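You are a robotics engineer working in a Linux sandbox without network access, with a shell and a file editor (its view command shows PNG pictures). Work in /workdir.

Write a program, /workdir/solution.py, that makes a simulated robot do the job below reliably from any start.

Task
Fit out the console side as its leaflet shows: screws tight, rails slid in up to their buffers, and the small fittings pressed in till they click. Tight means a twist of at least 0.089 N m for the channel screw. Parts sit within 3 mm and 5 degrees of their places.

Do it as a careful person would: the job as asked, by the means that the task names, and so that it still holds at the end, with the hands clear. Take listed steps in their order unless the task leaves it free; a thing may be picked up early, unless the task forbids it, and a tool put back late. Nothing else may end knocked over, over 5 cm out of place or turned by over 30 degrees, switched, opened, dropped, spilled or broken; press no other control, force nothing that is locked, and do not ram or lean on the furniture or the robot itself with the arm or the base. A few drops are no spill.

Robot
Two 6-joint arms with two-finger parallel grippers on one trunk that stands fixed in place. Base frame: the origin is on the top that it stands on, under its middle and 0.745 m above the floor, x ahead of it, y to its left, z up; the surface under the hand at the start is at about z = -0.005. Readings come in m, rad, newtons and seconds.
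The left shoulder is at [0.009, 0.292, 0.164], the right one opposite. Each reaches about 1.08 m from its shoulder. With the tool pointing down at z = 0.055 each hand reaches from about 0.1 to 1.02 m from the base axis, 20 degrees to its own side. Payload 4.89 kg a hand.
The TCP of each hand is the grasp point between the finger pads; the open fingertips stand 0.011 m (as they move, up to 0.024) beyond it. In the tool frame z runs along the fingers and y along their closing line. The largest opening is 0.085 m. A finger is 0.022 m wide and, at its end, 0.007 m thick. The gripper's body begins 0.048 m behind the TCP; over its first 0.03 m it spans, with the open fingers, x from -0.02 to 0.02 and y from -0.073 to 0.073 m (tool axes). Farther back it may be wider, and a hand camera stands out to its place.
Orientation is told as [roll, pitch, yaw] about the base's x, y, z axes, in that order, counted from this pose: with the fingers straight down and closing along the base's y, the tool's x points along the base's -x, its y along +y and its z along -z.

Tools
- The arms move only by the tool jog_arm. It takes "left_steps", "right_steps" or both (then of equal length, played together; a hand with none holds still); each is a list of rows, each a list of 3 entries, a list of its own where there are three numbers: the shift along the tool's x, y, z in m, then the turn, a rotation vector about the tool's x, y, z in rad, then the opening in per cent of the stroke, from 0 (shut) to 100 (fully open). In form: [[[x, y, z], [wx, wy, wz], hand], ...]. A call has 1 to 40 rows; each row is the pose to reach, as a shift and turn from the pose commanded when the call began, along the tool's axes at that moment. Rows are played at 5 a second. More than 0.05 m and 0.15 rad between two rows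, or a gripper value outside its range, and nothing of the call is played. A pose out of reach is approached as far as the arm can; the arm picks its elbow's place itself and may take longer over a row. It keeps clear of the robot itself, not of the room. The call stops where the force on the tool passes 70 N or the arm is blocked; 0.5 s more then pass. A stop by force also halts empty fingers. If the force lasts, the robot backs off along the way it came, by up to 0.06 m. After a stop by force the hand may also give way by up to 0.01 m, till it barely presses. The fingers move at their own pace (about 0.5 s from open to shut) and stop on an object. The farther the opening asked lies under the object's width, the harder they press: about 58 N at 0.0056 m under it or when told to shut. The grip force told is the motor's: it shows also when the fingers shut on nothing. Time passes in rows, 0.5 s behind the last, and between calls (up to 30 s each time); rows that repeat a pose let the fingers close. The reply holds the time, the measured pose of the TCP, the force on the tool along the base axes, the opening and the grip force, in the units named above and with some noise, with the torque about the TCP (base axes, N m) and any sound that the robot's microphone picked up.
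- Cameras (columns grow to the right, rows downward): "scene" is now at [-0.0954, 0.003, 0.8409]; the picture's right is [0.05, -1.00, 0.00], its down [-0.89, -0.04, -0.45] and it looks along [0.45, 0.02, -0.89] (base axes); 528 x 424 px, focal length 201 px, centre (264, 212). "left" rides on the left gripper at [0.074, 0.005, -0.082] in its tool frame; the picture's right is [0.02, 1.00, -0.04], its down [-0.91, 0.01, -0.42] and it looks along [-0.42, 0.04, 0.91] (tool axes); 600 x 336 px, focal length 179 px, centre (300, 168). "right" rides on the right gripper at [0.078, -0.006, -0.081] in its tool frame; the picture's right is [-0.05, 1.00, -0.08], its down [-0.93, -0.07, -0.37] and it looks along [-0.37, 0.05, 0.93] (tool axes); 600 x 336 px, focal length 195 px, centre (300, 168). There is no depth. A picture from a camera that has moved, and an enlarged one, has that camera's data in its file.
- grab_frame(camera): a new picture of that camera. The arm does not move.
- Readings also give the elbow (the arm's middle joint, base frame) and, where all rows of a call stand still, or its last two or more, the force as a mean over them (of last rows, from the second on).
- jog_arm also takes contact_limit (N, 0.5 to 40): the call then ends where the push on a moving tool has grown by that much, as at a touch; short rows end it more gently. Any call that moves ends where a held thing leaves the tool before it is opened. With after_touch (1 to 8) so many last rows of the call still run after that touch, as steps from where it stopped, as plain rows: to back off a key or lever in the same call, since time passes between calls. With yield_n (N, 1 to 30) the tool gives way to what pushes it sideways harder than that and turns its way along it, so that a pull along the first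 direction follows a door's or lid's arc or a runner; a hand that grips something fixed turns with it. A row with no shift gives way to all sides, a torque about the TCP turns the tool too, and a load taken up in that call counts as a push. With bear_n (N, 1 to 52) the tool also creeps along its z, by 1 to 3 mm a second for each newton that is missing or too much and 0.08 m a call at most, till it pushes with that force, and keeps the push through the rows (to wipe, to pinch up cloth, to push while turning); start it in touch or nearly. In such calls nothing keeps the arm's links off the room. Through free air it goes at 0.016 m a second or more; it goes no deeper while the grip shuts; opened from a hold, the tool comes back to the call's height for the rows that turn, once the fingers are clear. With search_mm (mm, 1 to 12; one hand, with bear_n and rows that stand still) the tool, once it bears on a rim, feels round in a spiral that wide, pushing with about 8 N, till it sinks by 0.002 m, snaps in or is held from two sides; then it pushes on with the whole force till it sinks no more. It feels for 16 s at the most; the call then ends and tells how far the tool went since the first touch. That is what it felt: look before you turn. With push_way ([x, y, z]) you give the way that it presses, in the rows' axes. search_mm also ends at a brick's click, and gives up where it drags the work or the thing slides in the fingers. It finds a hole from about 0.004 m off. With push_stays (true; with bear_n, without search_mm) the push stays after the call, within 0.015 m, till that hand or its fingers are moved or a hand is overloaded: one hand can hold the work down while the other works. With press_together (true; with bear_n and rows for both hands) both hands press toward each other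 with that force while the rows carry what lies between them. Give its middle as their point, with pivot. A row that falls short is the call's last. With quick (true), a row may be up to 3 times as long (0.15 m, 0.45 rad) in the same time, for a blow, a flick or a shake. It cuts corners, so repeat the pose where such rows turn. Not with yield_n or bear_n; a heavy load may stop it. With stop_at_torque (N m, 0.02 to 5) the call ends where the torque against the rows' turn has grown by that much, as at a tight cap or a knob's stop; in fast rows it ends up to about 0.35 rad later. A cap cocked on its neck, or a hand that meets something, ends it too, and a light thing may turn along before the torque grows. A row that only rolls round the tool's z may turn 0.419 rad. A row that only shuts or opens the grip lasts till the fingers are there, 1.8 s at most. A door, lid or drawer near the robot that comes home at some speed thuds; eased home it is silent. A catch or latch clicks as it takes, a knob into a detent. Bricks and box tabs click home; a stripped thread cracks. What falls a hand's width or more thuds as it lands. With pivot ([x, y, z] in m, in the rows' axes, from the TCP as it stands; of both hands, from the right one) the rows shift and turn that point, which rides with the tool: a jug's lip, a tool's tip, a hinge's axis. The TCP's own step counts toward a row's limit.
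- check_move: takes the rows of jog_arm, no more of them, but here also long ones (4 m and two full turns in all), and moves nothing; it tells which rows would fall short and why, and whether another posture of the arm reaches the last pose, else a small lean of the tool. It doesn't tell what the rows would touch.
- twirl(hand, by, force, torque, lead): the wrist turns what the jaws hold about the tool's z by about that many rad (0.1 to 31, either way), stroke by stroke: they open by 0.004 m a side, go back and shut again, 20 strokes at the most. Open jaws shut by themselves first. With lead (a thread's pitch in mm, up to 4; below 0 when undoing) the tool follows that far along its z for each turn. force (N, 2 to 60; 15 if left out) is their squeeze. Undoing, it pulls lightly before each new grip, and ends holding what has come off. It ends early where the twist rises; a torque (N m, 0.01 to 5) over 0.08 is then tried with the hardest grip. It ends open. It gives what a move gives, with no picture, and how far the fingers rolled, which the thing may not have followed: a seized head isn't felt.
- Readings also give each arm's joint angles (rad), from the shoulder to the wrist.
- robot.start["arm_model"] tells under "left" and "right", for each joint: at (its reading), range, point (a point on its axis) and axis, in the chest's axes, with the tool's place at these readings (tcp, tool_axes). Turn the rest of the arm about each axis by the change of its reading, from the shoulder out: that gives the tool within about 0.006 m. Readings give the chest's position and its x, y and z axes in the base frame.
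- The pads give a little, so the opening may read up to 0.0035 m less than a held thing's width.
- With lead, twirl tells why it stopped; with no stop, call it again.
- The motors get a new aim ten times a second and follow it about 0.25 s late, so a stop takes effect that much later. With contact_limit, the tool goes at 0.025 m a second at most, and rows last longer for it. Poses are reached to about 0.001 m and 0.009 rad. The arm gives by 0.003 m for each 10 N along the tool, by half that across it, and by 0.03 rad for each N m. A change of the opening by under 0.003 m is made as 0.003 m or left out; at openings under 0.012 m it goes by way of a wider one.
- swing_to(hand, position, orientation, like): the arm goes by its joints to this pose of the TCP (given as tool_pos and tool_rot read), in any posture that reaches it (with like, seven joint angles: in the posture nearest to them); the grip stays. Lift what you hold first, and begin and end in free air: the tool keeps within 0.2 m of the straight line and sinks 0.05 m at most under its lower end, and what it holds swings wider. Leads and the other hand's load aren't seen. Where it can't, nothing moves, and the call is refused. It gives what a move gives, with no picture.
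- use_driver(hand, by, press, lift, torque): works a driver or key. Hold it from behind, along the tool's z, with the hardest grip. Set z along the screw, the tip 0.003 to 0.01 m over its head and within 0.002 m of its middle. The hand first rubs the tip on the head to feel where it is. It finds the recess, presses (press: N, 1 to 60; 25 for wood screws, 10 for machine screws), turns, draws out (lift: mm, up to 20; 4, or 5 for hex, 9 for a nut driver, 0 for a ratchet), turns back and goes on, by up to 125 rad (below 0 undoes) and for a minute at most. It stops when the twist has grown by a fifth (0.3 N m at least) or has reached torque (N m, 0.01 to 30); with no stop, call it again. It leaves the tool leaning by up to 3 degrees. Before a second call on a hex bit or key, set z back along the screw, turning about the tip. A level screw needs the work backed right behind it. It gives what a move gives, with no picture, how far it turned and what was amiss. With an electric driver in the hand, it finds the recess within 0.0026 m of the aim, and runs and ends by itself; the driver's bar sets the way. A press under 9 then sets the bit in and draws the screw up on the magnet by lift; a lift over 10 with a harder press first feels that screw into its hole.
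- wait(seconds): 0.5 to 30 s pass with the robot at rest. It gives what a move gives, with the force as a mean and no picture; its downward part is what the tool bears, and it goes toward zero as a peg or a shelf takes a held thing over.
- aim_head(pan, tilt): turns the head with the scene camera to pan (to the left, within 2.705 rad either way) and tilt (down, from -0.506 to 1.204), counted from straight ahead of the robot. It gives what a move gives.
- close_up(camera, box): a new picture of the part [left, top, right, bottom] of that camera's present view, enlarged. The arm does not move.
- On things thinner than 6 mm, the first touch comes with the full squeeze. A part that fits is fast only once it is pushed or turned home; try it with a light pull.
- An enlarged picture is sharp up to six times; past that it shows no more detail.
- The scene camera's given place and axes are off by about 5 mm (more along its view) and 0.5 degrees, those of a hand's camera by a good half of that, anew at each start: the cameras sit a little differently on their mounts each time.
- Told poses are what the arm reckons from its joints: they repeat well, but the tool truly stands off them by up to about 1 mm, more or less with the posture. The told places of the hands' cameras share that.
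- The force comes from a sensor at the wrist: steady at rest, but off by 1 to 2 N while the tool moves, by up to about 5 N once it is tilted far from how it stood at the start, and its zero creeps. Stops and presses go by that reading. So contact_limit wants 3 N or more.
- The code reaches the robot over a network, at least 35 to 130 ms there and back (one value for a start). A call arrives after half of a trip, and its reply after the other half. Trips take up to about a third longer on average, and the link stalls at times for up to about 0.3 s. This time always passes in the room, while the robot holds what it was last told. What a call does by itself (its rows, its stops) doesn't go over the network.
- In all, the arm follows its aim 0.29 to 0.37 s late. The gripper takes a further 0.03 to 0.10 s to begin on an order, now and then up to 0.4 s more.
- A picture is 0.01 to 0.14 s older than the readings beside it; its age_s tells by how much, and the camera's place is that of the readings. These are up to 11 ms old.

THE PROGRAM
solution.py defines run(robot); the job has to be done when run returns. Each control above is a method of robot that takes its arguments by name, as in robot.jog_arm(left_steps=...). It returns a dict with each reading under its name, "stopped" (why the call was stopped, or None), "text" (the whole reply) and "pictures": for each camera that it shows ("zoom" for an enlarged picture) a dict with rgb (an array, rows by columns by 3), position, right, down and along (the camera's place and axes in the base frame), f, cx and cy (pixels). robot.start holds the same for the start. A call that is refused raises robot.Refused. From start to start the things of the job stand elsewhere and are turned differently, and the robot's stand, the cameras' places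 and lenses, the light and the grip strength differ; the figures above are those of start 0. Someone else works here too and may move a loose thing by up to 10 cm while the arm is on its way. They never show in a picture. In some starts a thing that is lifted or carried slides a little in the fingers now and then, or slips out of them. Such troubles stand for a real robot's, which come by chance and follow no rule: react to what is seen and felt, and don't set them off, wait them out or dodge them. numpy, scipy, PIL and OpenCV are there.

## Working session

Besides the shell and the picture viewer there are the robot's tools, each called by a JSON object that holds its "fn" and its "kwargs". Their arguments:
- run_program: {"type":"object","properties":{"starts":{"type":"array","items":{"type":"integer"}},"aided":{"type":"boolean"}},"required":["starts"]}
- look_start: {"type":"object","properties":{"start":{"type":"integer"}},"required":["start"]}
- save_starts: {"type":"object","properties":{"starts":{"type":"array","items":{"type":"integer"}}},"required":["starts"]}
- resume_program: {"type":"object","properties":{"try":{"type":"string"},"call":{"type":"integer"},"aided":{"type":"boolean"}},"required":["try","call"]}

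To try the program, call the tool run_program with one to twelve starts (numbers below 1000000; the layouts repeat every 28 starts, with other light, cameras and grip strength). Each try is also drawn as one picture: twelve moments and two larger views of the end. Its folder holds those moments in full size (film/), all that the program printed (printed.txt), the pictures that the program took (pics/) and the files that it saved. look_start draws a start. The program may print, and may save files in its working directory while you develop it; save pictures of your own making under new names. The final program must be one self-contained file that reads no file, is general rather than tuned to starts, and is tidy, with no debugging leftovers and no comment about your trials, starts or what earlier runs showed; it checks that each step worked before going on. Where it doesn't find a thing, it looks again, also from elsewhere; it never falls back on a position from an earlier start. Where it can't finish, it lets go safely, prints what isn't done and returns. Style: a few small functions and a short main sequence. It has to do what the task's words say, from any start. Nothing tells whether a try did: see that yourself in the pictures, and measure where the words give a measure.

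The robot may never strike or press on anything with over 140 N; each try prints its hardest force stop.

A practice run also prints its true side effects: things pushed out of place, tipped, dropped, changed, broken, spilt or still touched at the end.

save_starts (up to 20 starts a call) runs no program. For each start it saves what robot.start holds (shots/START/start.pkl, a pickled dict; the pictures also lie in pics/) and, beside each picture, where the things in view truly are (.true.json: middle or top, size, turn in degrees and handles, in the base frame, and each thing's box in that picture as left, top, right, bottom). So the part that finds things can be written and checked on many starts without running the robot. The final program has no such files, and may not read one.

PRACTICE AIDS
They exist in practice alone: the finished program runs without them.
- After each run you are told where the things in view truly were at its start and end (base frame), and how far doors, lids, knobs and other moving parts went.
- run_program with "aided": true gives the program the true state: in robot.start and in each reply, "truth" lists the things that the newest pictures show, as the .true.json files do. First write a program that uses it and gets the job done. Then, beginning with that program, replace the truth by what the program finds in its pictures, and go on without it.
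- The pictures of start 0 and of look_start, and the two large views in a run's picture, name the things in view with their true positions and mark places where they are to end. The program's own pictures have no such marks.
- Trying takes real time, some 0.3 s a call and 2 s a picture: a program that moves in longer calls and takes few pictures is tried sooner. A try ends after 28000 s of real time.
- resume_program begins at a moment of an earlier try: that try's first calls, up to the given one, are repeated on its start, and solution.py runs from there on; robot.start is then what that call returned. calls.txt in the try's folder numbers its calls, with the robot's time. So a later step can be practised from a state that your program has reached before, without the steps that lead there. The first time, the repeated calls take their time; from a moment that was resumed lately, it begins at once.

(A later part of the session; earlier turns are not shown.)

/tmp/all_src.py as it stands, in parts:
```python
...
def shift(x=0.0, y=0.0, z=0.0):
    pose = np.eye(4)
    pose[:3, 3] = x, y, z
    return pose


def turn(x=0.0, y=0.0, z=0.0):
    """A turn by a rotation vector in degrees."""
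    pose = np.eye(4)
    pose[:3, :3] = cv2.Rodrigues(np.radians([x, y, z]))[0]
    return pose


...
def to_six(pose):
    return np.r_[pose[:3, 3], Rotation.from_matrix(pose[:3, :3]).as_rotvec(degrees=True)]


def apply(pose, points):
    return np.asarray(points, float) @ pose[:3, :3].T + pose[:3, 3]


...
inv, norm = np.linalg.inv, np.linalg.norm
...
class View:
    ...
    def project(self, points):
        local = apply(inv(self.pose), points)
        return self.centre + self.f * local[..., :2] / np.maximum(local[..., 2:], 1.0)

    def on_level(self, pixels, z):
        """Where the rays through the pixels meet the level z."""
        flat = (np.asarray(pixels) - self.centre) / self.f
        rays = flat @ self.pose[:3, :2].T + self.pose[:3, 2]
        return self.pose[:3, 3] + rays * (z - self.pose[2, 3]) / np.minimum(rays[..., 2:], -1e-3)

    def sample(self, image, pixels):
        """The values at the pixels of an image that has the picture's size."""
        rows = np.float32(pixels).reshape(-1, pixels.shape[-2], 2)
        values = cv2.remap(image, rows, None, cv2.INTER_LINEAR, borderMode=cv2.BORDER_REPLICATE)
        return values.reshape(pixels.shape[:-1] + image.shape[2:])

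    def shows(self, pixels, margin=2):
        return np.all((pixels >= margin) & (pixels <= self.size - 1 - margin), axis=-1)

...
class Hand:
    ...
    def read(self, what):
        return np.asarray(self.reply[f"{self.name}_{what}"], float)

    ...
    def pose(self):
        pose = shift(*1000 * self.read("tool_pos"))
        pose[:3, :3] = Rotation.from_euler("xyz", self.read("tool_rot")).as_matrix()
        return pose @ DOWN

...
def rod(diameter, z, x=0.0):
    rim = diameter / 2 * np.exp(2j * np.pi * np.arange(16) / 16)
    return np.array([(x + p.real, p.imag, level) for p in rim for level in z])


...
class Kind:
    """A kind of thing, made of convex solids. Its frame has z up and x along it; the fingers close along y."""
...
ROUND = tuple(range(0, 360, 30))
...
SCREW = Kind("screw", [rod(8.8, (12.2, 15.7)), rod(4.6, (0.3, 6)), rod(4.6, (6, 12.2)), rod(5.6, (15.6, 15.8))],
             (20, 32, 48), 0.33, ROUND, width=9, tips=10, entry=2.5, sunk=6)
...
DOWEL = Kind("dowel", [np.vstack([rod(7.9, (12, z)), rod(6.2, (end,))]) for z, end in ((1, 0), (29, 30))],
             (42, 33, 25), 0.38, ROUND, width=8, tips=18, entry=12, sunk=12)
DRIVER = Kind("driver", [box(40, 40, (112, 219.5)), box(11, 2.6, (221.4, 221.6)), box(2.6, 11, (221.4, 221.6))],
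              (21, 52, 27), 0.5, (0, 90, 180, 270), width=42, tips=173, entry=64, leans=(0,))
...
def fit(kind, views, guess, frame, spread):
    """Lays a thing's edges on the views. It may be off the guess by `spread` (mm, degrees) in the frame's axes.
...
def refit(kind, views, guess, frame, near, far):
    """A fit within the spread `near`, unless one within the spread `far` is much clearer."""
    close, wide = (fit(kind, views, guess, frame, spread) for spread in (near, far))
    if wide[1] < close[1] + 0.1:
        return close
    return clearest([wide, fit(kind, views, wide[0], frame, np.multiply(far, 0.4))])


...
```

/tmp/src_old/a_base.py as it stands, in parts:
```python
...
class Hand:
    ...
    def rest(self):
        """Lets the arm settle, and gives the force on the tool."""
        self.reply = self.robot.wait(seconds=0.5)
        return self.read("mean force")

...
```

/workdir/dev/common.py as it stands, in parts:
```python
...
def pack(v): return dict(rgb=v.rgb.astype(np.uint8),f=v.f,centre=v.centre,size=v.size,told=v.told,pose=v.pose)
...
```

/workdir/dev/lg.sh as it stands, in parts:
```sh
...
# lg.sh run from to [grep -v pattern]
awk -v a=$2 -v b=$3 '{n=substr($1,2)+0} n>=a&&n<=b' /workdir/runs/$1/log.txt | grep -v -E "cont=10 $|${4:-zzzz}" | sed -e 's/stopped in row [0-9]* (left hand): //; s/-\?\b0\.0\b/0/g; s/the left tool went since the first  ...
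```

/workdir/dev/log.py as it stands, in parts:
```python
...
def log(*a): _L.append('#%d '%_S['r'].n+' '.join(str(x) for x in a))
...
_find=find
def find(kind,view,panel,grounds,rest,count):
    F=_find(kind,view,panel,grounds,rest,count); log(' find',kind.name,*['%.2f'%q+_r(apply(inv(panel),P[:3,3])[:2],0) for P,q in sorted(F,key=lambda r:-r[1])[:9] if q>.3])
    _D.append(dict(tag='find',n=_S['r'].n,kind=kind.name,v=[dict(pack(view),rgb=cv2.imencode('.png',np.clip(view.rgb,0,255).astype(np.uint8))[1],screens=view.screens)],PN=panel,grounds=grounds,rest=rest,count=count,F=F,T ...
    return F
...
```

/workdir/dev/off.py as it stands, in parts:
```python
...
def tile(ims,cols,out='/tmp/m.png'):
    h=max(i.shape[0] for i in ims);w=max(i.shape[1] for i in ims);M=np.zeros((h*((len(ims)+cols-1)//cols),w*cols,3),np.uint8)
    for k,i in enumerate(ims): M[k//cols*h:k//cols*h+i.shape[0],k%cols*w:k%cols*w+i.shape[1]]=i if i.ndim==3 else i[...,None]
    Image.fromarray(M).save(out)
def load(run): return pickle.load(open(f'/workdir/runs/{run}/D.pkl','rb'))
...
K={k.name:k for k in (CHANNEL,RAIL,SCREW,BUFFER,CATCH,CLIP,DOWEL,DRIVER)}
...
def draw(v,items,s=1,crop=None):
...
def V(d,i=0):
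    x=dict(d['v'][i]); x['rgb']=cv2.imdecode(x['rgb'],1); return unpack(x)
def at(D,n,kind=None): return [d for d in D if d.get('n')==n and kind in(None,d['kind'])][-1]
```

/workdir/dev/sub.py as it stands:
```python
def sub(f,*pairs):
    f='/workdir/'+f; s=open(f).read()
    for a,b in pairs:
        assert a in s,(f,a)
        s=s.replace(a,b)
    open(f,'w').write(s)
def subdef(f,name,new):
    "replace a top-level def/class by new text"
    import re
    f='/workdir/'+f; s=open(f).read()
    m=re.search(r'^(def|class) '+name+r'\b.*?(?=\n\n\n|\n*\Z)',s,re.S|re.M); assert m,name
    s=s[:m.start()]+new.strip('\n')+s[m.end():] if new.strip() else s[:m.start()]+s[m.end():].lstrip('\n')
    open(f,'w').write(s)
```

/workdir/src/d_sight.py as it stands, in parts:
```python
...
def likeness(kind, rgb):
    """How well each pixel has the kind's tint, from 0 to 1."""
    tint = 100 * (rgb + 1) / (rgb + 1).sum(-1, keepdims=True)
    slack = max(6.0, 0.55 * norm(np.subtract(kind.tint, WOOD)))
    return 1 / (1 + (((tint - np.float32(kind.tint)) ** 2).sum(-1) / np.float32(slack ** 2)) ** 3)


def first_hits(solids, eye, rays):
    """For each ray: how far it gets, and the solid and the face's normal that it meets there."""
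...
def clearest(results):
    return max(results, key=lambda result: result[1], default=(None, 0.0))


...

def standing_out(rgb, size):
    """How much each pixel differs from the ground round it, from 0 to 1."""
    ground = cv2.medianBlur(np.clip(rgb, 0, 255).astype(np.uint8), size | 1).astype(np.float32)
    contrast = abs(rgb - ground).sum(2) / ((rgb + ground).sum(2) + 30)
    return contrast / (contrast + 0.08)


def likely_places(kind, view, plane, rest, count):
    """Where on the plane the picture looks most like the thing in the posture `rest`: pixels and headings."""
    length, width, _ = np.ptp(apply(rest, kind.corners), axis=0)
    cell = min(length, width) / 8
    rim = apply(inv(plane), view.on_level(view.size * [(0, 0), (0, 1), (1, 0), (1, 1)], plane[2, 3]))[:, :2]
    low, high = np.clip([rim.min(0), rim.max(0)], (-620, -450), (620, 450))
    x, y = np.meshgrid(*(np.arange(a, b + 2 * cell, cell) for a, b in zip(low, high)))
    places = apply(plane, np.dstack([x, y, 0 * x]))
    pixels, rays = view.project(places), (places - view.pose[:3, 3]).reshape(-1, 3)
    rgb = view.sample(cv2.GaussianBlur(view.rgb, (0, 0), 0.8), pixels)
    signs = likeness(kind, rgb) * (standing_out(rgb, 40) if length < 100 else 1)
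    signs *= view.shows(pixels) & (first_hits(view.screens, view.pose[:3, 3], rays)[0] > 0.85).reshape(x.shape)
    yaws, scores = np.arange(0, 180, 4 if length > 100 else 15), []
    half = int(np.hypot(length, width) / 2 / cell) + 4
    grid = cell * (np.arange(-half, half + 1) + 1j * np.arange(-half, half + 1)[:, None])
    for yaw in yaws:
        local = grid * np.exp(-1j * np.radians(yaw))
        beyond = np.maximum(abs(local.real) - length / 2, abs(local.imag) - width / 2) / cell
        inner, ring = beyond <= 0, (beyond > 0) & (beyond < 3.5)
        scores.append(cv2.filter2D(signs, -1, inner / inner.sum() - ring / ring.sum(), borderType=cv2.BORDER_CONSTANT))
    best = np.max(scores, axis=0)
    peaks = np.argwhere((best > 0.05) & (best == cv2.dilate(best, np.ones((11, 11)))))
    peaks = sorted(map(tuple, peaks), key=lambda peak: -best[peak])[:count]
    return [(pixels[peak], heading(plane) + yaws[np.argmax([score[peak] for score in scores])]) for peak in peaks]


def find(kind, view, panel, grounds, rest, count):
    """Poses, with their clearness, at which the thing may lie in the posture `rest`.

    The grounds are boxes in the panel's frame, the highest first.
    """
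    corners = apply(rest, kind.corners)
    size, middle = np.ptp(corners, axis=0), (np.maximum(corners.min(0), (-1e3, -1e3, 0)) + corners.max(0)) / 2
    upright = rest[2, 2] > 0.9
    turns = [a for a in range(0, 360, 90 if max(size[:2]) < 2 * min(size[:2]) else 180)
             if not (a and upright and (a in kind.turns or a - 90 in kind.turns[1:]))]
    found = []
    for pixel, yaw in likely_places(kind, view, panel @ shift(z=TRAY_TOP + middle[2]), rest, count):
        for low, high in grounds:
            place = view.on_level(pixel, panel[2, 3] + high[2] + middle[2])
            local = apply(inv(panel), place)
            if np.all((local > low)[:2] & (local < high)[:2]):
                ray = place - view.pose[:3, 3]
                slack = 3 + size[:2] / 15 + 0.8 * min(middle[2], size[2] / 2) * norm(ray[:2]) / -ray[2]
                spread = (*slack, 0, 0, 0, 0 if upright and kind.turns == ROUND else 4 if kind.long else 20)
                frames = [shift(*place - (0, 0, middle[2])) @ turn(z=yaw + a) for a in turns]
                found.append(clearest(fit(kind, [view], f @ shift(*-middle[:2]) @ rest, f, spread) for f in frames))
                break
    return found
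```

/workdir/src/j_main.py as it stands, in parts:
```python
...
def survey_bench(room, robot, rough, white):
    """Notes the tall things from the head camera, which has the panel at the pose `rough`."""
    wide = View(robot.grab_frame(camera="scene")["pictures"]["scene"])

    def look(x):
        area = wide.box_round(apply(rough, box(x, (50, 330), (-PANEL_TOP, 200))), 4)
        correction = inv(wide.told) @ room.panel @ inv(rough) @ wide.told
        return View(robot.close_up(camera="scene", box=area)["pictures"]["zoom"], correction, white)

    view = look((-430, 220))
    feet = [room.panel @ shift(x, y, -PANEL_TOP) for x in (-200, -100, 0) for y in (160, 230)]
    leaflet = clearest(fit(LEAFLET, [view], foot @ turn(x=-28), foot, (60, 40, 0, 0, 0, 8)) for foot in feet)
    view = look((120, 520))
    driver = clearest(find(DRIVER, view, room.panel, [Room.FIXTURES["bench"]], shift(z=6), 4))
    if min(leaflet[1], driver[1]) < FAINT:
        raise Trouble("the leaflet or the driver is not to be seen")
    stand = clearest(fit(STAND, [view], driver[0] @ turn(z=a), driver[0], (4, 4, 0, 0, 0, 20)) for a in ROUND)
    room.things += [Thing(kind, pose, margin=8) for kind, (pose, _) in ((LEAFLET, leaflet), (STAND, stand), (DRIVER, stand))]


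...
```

{"fn": "resume_program", "kwargs": {"try": "029_start6", "call": 183, "aided": true}}

```text
start 6: the program ran to its end; ended at 283 s after 41 calls; force stops 0; side effects: none; picture: runs/032_start6/film.png
truly, at the start (base frame, m): runner channel middle [0.221, 0.362, 0.005], turned -98.0 degrees; runner rail middle [0.394, 0.359, 0.014], turned -89.0 degrees; runner channel middle [0.318, 0.347, 0.005], turned -97.0 degrees; runner rail middle [0.466, 0.355, 0.014], turned -89.0 degrees; runner buffer middle [0.315, -0.191, 0.019], turned -89.0 degrees; release catch middle [0.327, -0.242, 0.013], turned -94.0 degrees; panel clip middle [0.279, -0.3, 0.013], turned -4.0 degrees; runner buffer middle [0.276, -0.214, 0.019], turned -105.0 degrees; release catch middle [0.321, -0.332, 0.013], turned -94.0 degrees; panel clip middle [0.275, -0.364, 0.013], turned -4.0 degrees; channel screw middle [0.237, -0.207, 0.01], turned -94.0 degrees; channel screw middle [0.234, -0.257, 0.01], turned -94.0 degrees; channel screw middle [0.231, -0.307, 0.01], turned -94.0 degrees; channel screw middle [0.228, -0.357, 0.01], turned -94.0 degrees; electric cross screwdriver middle [0.517, -0.276, 0.151], turned -88.0 degrees; console side leaflet middle [0.592, 0.106, 0.125], turned -97.0 degrees
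truly, at the end (base frame, m): runner channel middle [0.37, 0.046, 0.048], turned -93.0 degrees; runner rail middle [0.394, 0.359, 0.014], turned -89.0 degrees; runner channel middle [0.28, 0.051, 0.042], turned -94.0 degrees; runner rail middle [0.466, 0.355, 0.014], turned -89.0 degrees; runner buffer middle [0.315, -0.191, 0.019], turned -89.0 degrees; release catch middle [0.327, -0.242, 0.013], turned -94.0 degrees; panel clip middle [0.279, -0.3, 0.013], turned -4.0 degrees; runner buffer middle [0.276, -0.214, 0.019], turned -105.0 degrees; release catch middle [0.321, -0.332, 0.013], turned -94.0 degrees; panel clip middle [0.275, -0.364, 0.013], turned -4.0 degrees; channel screw middle [0.285, 0.121, 0.048], turned -110.0 degrees; channel screw middle [0.374, 0.116, 0.048], turned -172.0 degrees; console side middle [0.324, 0.028, 0.029], turned -94.0 degrees; console side leaflet middle [0.592, 0.106, 0.125], turned -97.0 degrees; cross screwdriver middle [0.514, -0.192, 0.093], turned -87.0 degrees; tool block middle [0.516, -0.233, 0.027], turned -87.0 degrees
start true[0.2 1.6 2.5]t0 [0.3 0.2 0.2] [-0.1 0.4 1.7] 
felt true[0.3 -0.4 0.5]t0 [1.3 0.2 0.4] [-0.1 -0.8 -0.6] d from two sides; the commanded pose is now the measured one
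felt again true[0.2 1.6 0.5]t0 [-0.6  0.1  0.9] [-0.1 1.1 -0.5] d from two sides; the commanded pose is now the measured one
pulled true[0.2 1.6 1.5]t0 [0.  0.1 0.4] [-0.4 0.9 1.5] 
pulled true[0.2 1.6 8.5]t0 [0. 0. 0.] [-0.4 0.9 7.9] 
touch true[0.2 1.6 0.5]t0 [-0.7  0.1  0.7] [-0.3 0.8 -0.6] ose now lies on the row's line, as far along as the tool got
felt true[0.2 0.6 0.5]t0 [0.3 0.8 0.3] [-0.3 -0.2 -1.2] d from two sides; the commanded pose is now the measured one
touch true[2.2 0.8 3.5]t2 [0.1 0.3 1.1] [1.7 0.5 1.8] ose now lies on the row's line, as far along as the tool got
felt true[0.2 0.6 -0.5]t0 [0.6 0.9 1.3] [0.3 0.2 -1.7] d from two sides; the commanded pose is now the measured one
touch true[-1.8 0.5 8.5]t2 [0.2 0.4 0. ] [-1.3 -0.2 6.5] ose now lies on the row's line, as far along as the tool got
felt true[0.2 0.6 -0.5]t0 [ 0.7 -0.1  0.8] [0.5 -0.3 -2.0] d from two sides; the commanded pose is now the measured one
turned true[0.2 0.6 -0.5]t0 [-0.7 -2.8  5.2] [0.7 -0.6 -2.7] 
pulled true[0.2 0.6 -0.5]t0 [ 0.5 -3.4  0.3] [0.6 -0.5 -2.7] 
open true[0.2 0.6 -0.5]t0 [ 0.1  0.2 -0.3] [0.6 -0.5 -3.0] 
calls 41 cpu 1 real 148
```

```bash
cd /workdir
cat runs/0{25,26,27,28,29,32}*/log.txt | grep "sear=" | sed -e 's/.*sear=//' -e 's/went since the first touch: \[[^]]*\]//; s/row [0-9]*/row/; s/[0-9.]\+/N/g; s/; the commanded.*//' | sort | uniq -c | sort -rn | cut -c1-220; cat runs/029*/log.txt | grep -E "check_load" | awk '{print $3,$4}' | sort | awk '{a[$1]=a[$1]" "$2} END{for(k in a) print k,a[k]}';  cat runs/029*/log.txt | grep -E " inspect" | awk '{print $3,$4}' | sort | awk '{a[$1]=a[$1]" "$2} END{for(k in a) print "insp",k,a[k]}'
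python3 - <<'E'
exec(open('/workdir/dev/off.py').read())
D=load('029_start0')
ims=[]
for k in ('catch','clip','buffer','screw'):
    d=[d for d in D if d['tag']=='check_load' and d['kind']==k][0]; ims.append(draw(V(d),[(K[k],d['guess'])],1,(330,336)))
tile(ims,4)
E
```

```text
     22 N the left tool  | stopped in row (left hand): it sank and bears again, or is held from two sides
      3 N the left tool  | heard: snap | stopped in row (left hand): it sank and bears again, or is held from two sides
      2 N the right tool 
      1 N the left tool 
clip  0.98 1.09 1.20 1.29
channel  0.81 0.86 0.86 0.87 0.89 0.93 0.94 0.99 1.22 1.49
dowel  1.15 1.20 1.40 1.44 1.44 1.55 1.58 1.61 1.64 1.66
buffer  0.80 0.81 0.84 0.84
rail  0.97 1.04 1.08 1.11
catch  0.91 0.91 0.93 0.97
screw  0.75 0.81 0.83 0.83 0.84 0.87 0.88 0.89 0.90 0.90 0.92 0.93 0.97 0.97 0.98 0.98 0.98 1.01 1.03 1.14
insp channel  0.91 0.97 0.97 0.97 0.99 1.05 1.15 1.15 1.31 1.50
insp rail  0.37 0.38 0.60 0.64 1.11 1.13
insp screw  0.19 0.51 0.55 0.56 0.58 0.58 0.61 0.63 0.65 0.66 0.67 0.69 0.69 0.69 0.70 0.70 0.76 0.77 0.85 0.85 0.90
```

View /tmp/m.png

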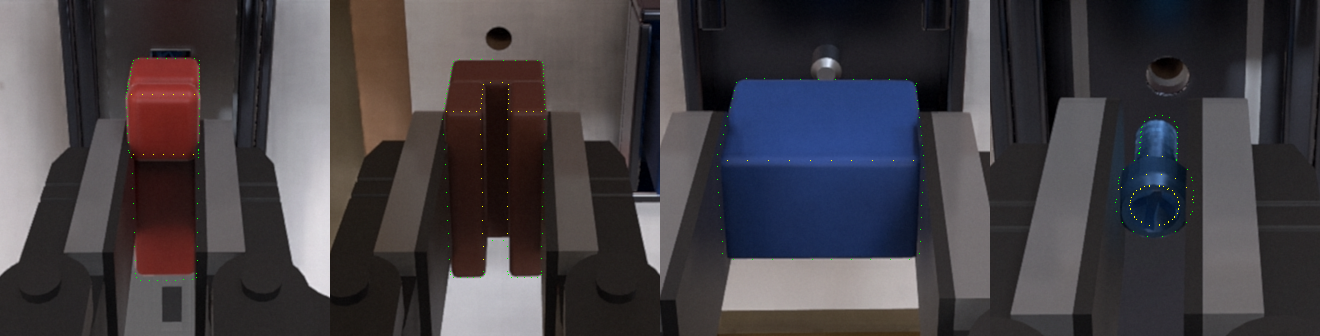

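```bash
cd /workdir && python3 - <<'E'
exec(open('/workdir/dev/off.py').read())
R=[d for s in (0,2,3,6,10) for d in load(f'029_start{s}')]
for hd,sh,z0,z1,rec in ((8.8,4.6,12.2,15.7,5.6),(8.2,4.2,12.2,15.7,5.6),(8,4,12,15.5,5.6),(8.4,4.2,12,15,5.6),(8,4,12,15,5),(7.8,3.8,12,15.5,5.6)):
    S=Kind('screw',[rod(hd,(z0,z1)),rod(sh,(.3,6)),rod(sh,(6,z0)),rod(rec,(z1-.1,z1+.1))],SCREW.tint,.33,ROUND)
    o={}
    for d in R:
        if d.get('kind')=='screw' and d['tag'] in('spot','check_load','inspect'):
            P,q=fit(S,[V(d)],d['P'],d['frame'],d['spread'][0]); o.setdefault(d['tag'],[]).append((q,to_six(inv(d['guess'])@P)[2]))
    print(hd,sh,z0,z1,{k:np.r_[np.percentile(np.array(v)[:,0],[10,50]),np.median(np.array(v)[:,1])].round(2).tolist() for k,v in o.items()})
o={}
for d in R:
    if d['tag']=='check_load' and not K[d['kind']].long:
        for dz in (0,4):
            g=d['guess']@shift(z=dz); P,q=refit(K[d['kind']],[V(d)],g,d['frame'],(0,.3,.4,0,0,0),(0,.3,5,0,0,0)); o.setdefault((d['kind'],dz),[]).append(round(to_six(inv(d['guess'])@P)[2],1))
for k,v in o.items(): print(k,*v)
E
```

```text
8.8 4.6 12.2 15.7 {'spot': [1.39, 1.58, 0.0], 'check_load': [0.84, 0.92, 0.08], 'inspect': [0.53, 0.7, -0.6]}
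8.2 4.2 12.2 15.7 {'spot': [1.08, 1.27, 0.0], 'check_load': [0.73, 0.85, 0.12], 'inspect': [0.36, 0.49, -0.2]}
8 4 12 15.5 {'spot': [0.83, 1.05, 0.0], 'check_load': [0.67, 0.78, 0.14], 'inspect': [0.36, 0.5, 1.22]}
8.4 4.2 12 15 {'spot': [0.88, 1.11, 0.0], 'check_load': [0.7, 0.79, 0.26], 'inspect': [0.29, 0.41, 0.11]}
8 4 12 15 {'spot': [0.86, 1.06, 0.0], 'check_load': [0.57, 0.71, 0.11], 'inspect': [0.22, 0.27, 0.4]}
7.8 3.8 12 15.5 {'spot': [0.73, 0.93, 0.0], 'check_load': [0.64, 0.74, 0.14], 'inspect': [0.34, 0.43, 1.36]}
('screw', 0) 0.2 0.5 0.3 0.7 0.3 0.1 0.5 0.3 0.1 -0.3 0.3 -0.3 -0.1 0.5 -0.1 -0.0 -0.5 -0.5 0.8 0.2
('screw', 4) 0.3 0.6 0.3 0.7 0.4 0.2 1.0 0.4 0.3 -0.5 0.5 -0.4 -0.1 0.5 -0.1 -0.1 -0.6 -0.7 1.2 0.2
('buffer', 0) -0.5 -0.1 -0.8 -0.5
('buffer', 4) -0.5 -0.0 -0.8 -0.5
('catch', 0) -1.0 -2.0 -1.0 -1.0
('catch', 4) -1.7 -2.0 -1.6 -1.8
('clip', 0) -0.5 -0.4 -0.4 -0.0
('clip', 4) -0.5 -0.4 -0.6 -0.0
('dowel', 0) -0.2 -0.1 -0.3 -0.5 -0.6 0.4 0.6 -0.8 -1.0 -0.2
('dowel', 4) -0.2 -0.1 -0.1 -0.5 -0.7 0.5 0.6 -0.9 -1.2 -0.1
```

```bash
cd /workdir && python3 - <<'E'
exec(open('dev/sub.py').read())
sub('src/d_sight.py',('def find(kind, view, panel, grounds, rest, count):','def find(kind, views, panel, grounds, rest, count):'),
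('    found = []\n    for pixel','    found, view = [], views[0]\n    for pixel'),
('fit(kind, [view], f @ shift','fit(kind, views, f @ shift'))
sub('src/j_main.py',('find(DRIVER, view,','find(DRIVER, [view],'))
sub('dev/log.py',('def find(kind,view,panel','def find(kind,views,panel'),('_find(kind,view,panel','_find(kind,views,panel'),
("v=[dict(pack(view),rgb=cv2.imencode('.png',np.clip(view.rgb,0,255).astype(np.uint8))[1],screens=view.screens)],PN","v=[dict(pack(view),rgb=cv2.imencode('.png',np.clip(view.rgb,0,255).astype(np.uint8))[1],screens=view.screens) for view in views],PN"))
E
python3 - <<'E'
exec(open('/workdir/dev/off.py').read())
D=load('029_start0')
for a,b in ((594,597),(597,594),(615,618),(618,615),(678,681),(681,678)):
    d=at(D,a); t=time.time(); F=find(DOWEL,[V(d),V(at(D,b))],d['PN'],d['grounds'],d['rest'],30)
    print(a,len(F),'%.1fs'%(time.time()-t),*['%.2f'%q+str(apply(inv(d['PN']),P[:3,3])[:2].round()) for P,q in sorted(F,key=lambda r:-r[1])[:8]])
for a in (60,542,594,597):
    d=at(D,a); print(a,[round(fit(DOWEL,[V(d)],P,P,(1,1,0,0,0,0))[1],2) for P in [d['PN']@shift(u,-115,-38) for u in range(215,420,40)]])
v=V(at(D,597)); PN=d['PN']
for n,p in (('top',(255,-115,-8)),('side',(255,-111,-20)),('tray',(255,-90,-26))):
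    c=v.sample(v.rgb,v.project(apply(PN,[p])))[0]; print(n,c,100*c/c.sum())
E
```

```text
594 11 2.1s 0.67[ 334. -112.] 0.57[ 370. -112.] 0.55[ 416. -114.] 0.54[352.  41.] 0.53[353.  41.] 0.52[274.  41.] 0.42[280.  20.] 0.36[337.  36.]
597 6 1.4s 0.68[ 334. -112.] 0.67[ 374. -115.] 0.54[ 416. -114.] 0.52[ 215. -116.] 0.43[363.  18.] 0.43[280.  20.]
615 11 2.1s 0.68[ 333. -113.] 0.57[ 370. -112.] 0.56[ 416. -114.] 0.52[273.  41.] 0.43[351.  41.] 0.36[290.  40.] 0.32[436. -41.] 0.30[ 424. -139.]
618 6 1.4s 0.68[ 333. -113.] 0.57[ 370. -112.] 0.57[ 416. -114.] 0.51[ 215. -116.] 0.49[ 402. -109.] 0.39[362.  18.]
678 11 2.2s 0.69[ 334. -115.] 0.59[ 370. -112.] 0.49[ 408. -111.] 0.48[274.  41.] 0.46[353.  41.] 0.41[353.  41.] 0.30[290.  41.] 0.29[ 424. -139.]
681 6 1.4s 0.69[ 334. -115.] 0.63[ 374. -115.] 0.51[ 407. -111.] 0.42[363.  18.] 0.34[279.  18.] 0.32[383. -71.]
60 [0.55, 0.53, 0.62, 0.76, 0.59, 0.53]
542 [0.51, 0.48, 0.7, 0.84, 0.67, 0.54]
594 [0.52, 0.53, 0.68, 0.91, 0.73, 0.66]
597 [0.53, 0.67, 0.69, 0.55, 0.5, 0.56]
top [180.46 145.68  98.59] [42.49 34.3  23.21]
side [76.98 54.8  32.05] [46.99 33.45 19.56]
tray [177.93 148.68  90.88] [42.62 35.61 21.77]
```

```bash
cd /workdir && python3 - <<'E'
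exec(open('/workdir/dev/off.py').read())
for run in ['029_start%d'%s for s in (0,2,3,6,10)]+['027_start1']:
    D=load(run); d=[d for d in D if d['tag']=='find' and d['kind']=='dowel'][0]; v=V(d); PN=d['PN']; o=[]
    for n in ('top','side','tray'):
        C=[]
        for u in (215,375,415):
            e=apply(inv(PN),v.pose[:3,3])[:2]-(u,-115); e=4*e/norm(e)
            p={'top':(u,-115,-8),'side':(u+e[0],-115+e[1],-18),'tray':(u,-92,-26)}[n]
            C.append(v.sample(cv2.GaussianBlur(v.rgb,(0,0),1),v.project(apply(PN,[p])))[0])
        c=np.mean(C,0); o+=[n,c.mean().round(),(100*c/c.sum()).round(1)]
    print(run,*o)
    for tint in ((42,33,25),(44,33,23)):
        DOWEL.tint=tint; F=find(DOWEL,[v],PN,d['grounds'],d['rest'],30)
        print('   ',*['%.2f'%q+str(apply(inv(d['PN']),P[:3,3])[:2].round().astype(int)) for P,q in sorted(F,key=lambda r:-r[1])[:10]])
E
```

```text
029_start0 top 112.0 [41.9 34.  24.1] side 59.0 [44.4 33.7 21.9] tray 95.0 [42.8 35.3 21.9]
    0.74[217 -41] 0.72[215 -42] 0.66[ 335 -114] 0.59[208 -40] 0.58[ 374 -115] 0.51[ 414 -116] 0.50[201 -19] 0.40[383 -35] 0.40[210  40] 0.30[ 424 -140]
    0.76[207 -40] 0.70[ 335 -114] 0.65[ 295 -115] 0.61[ 374 -115] 0.53[ 421 -130] 0.42[201 -19] 0.42[201 -18] 0.38[213  40] 0.36[271 -19] 0.30[270 -18]
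029_start2 top 138.0 [40.9 33.8 25.3] side 82.0 [42.8 33.1 24.1] tray 94.0 [44.2 36.  19.8]
    1.26[ 295 -114] 1.22[ 215 -113] 1.09[ 255 -114] 1.07[ 334 -113] 0.88[ 415 -114] 0.84[ 375 -114] 0.83[ 375 -114] 0.59[202  22] 0.51[262  34] 0.35[325 -18]
    1.14[ 215 -114] 1.00[ 295 -113] 0.95[ 255 -114] 0.86[215 -17] 0.86[ 335 -113] 0.79[ 415 -114] 0.78[ 415 -114] 0.77[ 375 -114] 0.70[203  23] 0.60[240 -63]
029_start3 top 133.0 [40.9 34.6 24.5] side 69.0 [43.3 34.4 22.4] tray 93.0 [40.3 33.5 26.2]
    0.76[ 335 -115] 0.75[ 295 -115] 0.73[ 374 -115] 0.73[ 208 -120] 0.73[ 415 -115] 0.73[ 375 -115] 0.63[296  18] 0.60[230 -26] 0.53[ 216 -123] 0.51[272 -19]
    0.90[ 374 -115] 0.88[ 414 -115] 0.85[ 295 -115] 0.75[ 216 -115] 0.74[ 256 -115] 0.67[296  17] 0.51[295  17] 0.43[272 -18] 0.42[365  32] 0.35[318 -29]
029_start6 top 122.0 [39.8 33.6 26.6] side 71.0 [41.4 33.2 25.3] tray 112.0 [41.  34.8 24.2]
    0.76[ 294 -114] 0.73[ 214 -116] 0.73[ 333 -114] 0.70[ 335 -114] 0.69[ 373 -115] 0.68[ 253 -115] 0.62[255 -17] 0.62[227  22] 0.61[ 421 -130] 0.60[ 421 -130]
    0.86[ 215 -115] 0.83[ 374 -114] 0.74[ 255 -114] 0.72[ 295 -114] 0.69[295  18] 0.68[207  29] 0.51[ 421 -130] 0.50[ 340 -112] 0.45[ 420 -111] 0.32[243 -72]
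029_start10 top 103.0 [43.5 33.4 23.2] side 58.0 [46.1 32.8 21.1] tray 87.0 [45.1 36.3 18.6]
    1.05[ 295 -115] 0.95[ 334 -115] 0.75[ 414 -115] 0.69[317 -19] 0.68[ 215 -115] 0.60[ 422 -130] 0.59[ 436 -105] 0.41[332  41] 0.38[406  41] 0.36[313  42]
    0.85[ 295 -115] 0.82[ 215 -115] 0.81[381 -29] 0.81[ 255 -115] 0.79[381 -19] 0.69[ 334 -115] 0.68[ 422 -130] 0.68[344 -29] 0.67[344 -29] 0.66[316 -19]
027_start1 top 133.0 [41.9 33.3 24.8] side 72.0 [44.3 32.6 23.2] tray 106.0 [40.8 32.  27.2]
    0.93[ 161 -143] 0.93[ 161 -142] 0.90[299 -27] 0.88[ 335 -113] 0.83[ 375 -114] 0.82[ 414 -115] 0.72[298 -31] 0.72[230 -25] 0.69[239 -63] 0.68[298 -19]
    1.24[ 374 -114] 1.18[ 414 -114] 1.16[ 414 -114] 1.09[ 335 -113] 1.00[ 295 -114] 0.99[ 161 -142] 0.95[ 161 -142] 0.87[298 -27] 0.80[ 216 -114] 0.79[409 -28]
```

```bash
cd /workdir && python3 - <<'E'
exec(open('dev/sub.py').read())
subdef('src/d_sight.py','standing_out','''
def standing_out(rgb):
    """How much each pixel differs from those round it, from 0 to 1."""
    ground = cv2.medianBlur(np.clip(rgb, 0, 255).astype(np.uint8), 41).astype(np.float32)
    contrast = abs(rgb - ground).sum(2) / ((rgb + ground).sum(2) + 30)
    return contrast / (contrast + 0.08)


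def colours_at(view, places):
    return view.sample(cv2.GaussianBlur(view.rgb, (0, 0), 0.8), view.project(places))


def in_sight(view, places):
    eye = view.pose[:3, 3]
    free = first_hits(view.screens, eye, (places - eye).reshape(-1, 3))[0] > 0.85
    return view.shows(view.project(places)) & free.reshape(places.shape[:-1])


def relief(views, places, level):
    """How plainly something at the places rises over the ground: two views then show the ground behind it differently."""
    signs = []
    for view in views:
        behind = view.on_level(view.project(places), level)
        a, b = (colours_at(other, behind) + 10 for other in views)
        signs.append(standing_out(100 * a / b) * np.all([in_sight(other, behind) for other in views], axis=0))
    return np.min(signs, axis=0)
''')
subdef('src/d_sight.py','likely_places','''
def likely_places(kind, views, panel, ground, size, count):
    """Frames on the ground where the pictures look most like a thing of this kind and size."""
    cell, level = min(size[:2]) / 8, panel[2, 3] + ground[1][2]
    rim = apply(inv(panel), views[0].on_level(views[0].size * [(0, 0), (0, 1), (1, 0), (1, 1)], level))
    low, high = np.clip([rim.min(0), rim.max(0)], *np.clip(ground, -620, 620))[:, :2]
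    x, y = np.meshgrid(*(np.arange(a - 8 * cell, b + 8 * cell, cell) for a, b in zip(low, high)))
    places = apply(panel, np.dstack([x, y, 0 * x + ground[1][2] + size[2] / 2]))
    signs = likeness(kind, colours_at(views[0], places)) * in_sight(views[0], places)
    if kind.turns == ROUND:
        signs = (0.5 + 0.5 * signs) * relief(views, places, level)
    elif not kind.long:
        signs *= standing_out(colours_at(views[0], places))
    yaws, scores = np.arange(0, 180, 4 if kind.long else 15), []
    half = int(norm(size[:2]) / 2 / cell) + 4
    grid = cell * (np.arange(-half, half + 1) + 1j * np.arange(-half, half + 1)[:, None])
    for yaw in yaws:
        local = grid * np.exp(-1j * np.radians(yaw))
        beyond = np.maximum(abs(local.real) - size[0] / 2, abs(local.imag) - size[1] / 2) / cell
        inner, ring = beyond <= 0, (beyond > 0) & (beyond < 3.5)
        scores.append(cv2.filter2D(signs, -1, inner / inner.sum() - ring / ring.sum(), borderType=cv2.BORDER_CONSTANT))
    best, yaw = np.max(scores, axis=0), yaws[np.argmax(scores, axis=0)]
    peaks = map(tuple, np.argwhere((best > 0.08) & (best == cv2.dilate(best, np.ones((11, 11))))))
    return [panel @ shift(x[peak], y[peak], ground[1][2]) @ turn(z=yaw[peak])
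            for peak in sorted(peaks, key=lambda peak: -best[peak])[:count]]
''')
subdef('src/d_sight.py','find','''
def find(kind, views, panel, ground, rest, count):
    """Poses, with their clearness, at which the thing may lie in the posture `rest` on a box in the panel's frame."""
    corners = apply(rest, kind.corners)
    low, high = np.maximum(corners.min(0), (-1e3, -1e3, 0)), corners.max(0)
    size, upright = high - low, rest[2, 2] > 0.9
    turns = [a for a in range(0, 360, 90 if max(size[:2]) < 2 * min(size[:2]) else 180)
             if not (a and upright and (a in kind.turns or a - 90 in kind.turns[1:]))]
    found = []
    for place in likely_places(kind, views, panel @ shift(z=low[2]), ground, size, count):
        ray = place[:3, 3] - views[0].pose[:3, 3]
        slack = 3 + size[:2] / 15 + 0.4 * size[2] * norm(ray[:2]) / -ray[2]
        spread = (2, 2, 0, 0, 0, 0) if upright and kind.turns == ROUND else (*slack, 0, 0, 0, 4 if kind.long else 20)
        centred = shift(*-(low + high)[:2] / 2, -low[2]) @ rest
        found.append(clearest(fit(kind, views, place @ turn(z=a) @ centred, place @ turn(z=a), spread) for a in turns))
    return found
''')
E
python3 - <<'E'
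exec(open('/workdir/dev/off.py').read())
D=load('029_start0'); ims=[]
for a,b in ((594,597),(597,594),(615,618),(678,681),(681,678)):
    d=at(D,a); t=time.time(); vs=[V(d),V(at(D,b))]; F=find(DOWEL,vs,d['PN'],d['grounds'][0],d['rest'],30)
    print(a,len(F),'%.1fs'%(time.time()-t),*['%.2f'%q+str(apply(inv(d['PN']),P[:3,3])[:2].round()) for P,q in F[:8]])
    x,y=np.meshgrid(np.arange(180,450.),np.arange(55,-155.,-1))
    ims.append((255*relief(vs,apply(d['PN'],np.dstack([x,y,0*x-17])),d['PN'][2,3]-26)).astype(np.uint8))
tile(ims[1:4],3)
E
```

```text
594 30 5.5s 0.67[ 294. -116.] 0.50[ 215. -116.] 0.50[ 254. -117.] 0.38[363.  18.] 0.30[351.  18.] 0.52[274.  41.] 0.40[280.  19.] 0.48[219. -25.]
597 30 5.5s 0.28[348.  17.] 0.38[363.  18.] 0.51[ 215. -116.] 0.68[ 294. -116.] 0.50[ 254. -117.] 0.43[258.  18.] 0.52[274.  41.] 0.22[ 195. -112.]
615 30 5.3s 0.65[ 294. -116.] 0.51[ 215. -116.] 0.51[ 254. -115.] 0.41[363.  18.] 0.29[350.  18.] 0.26[326.  40.] 0.37[273.  41.] 0.18[426. -19.]
678 30 5.5s 0.60[ 294. -115.] 0.27[350.  18.] 0.43[ 416. -115.] 0.43[363.  18.] 0.31[194.  23.] 0.40[ 254. -114.] 0.29[435. -48.] 0.16[367.  41.]
681 30 5.4s 0.28[350.  18.] 0.38[363.  18.] 0.57[ 294. -115.] 0.61[ 254. -116.] 0.43[ 416. -115.] 0.46[ 216. -114.] 0.49[274.  41.] 0.24[435. -45.]
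```

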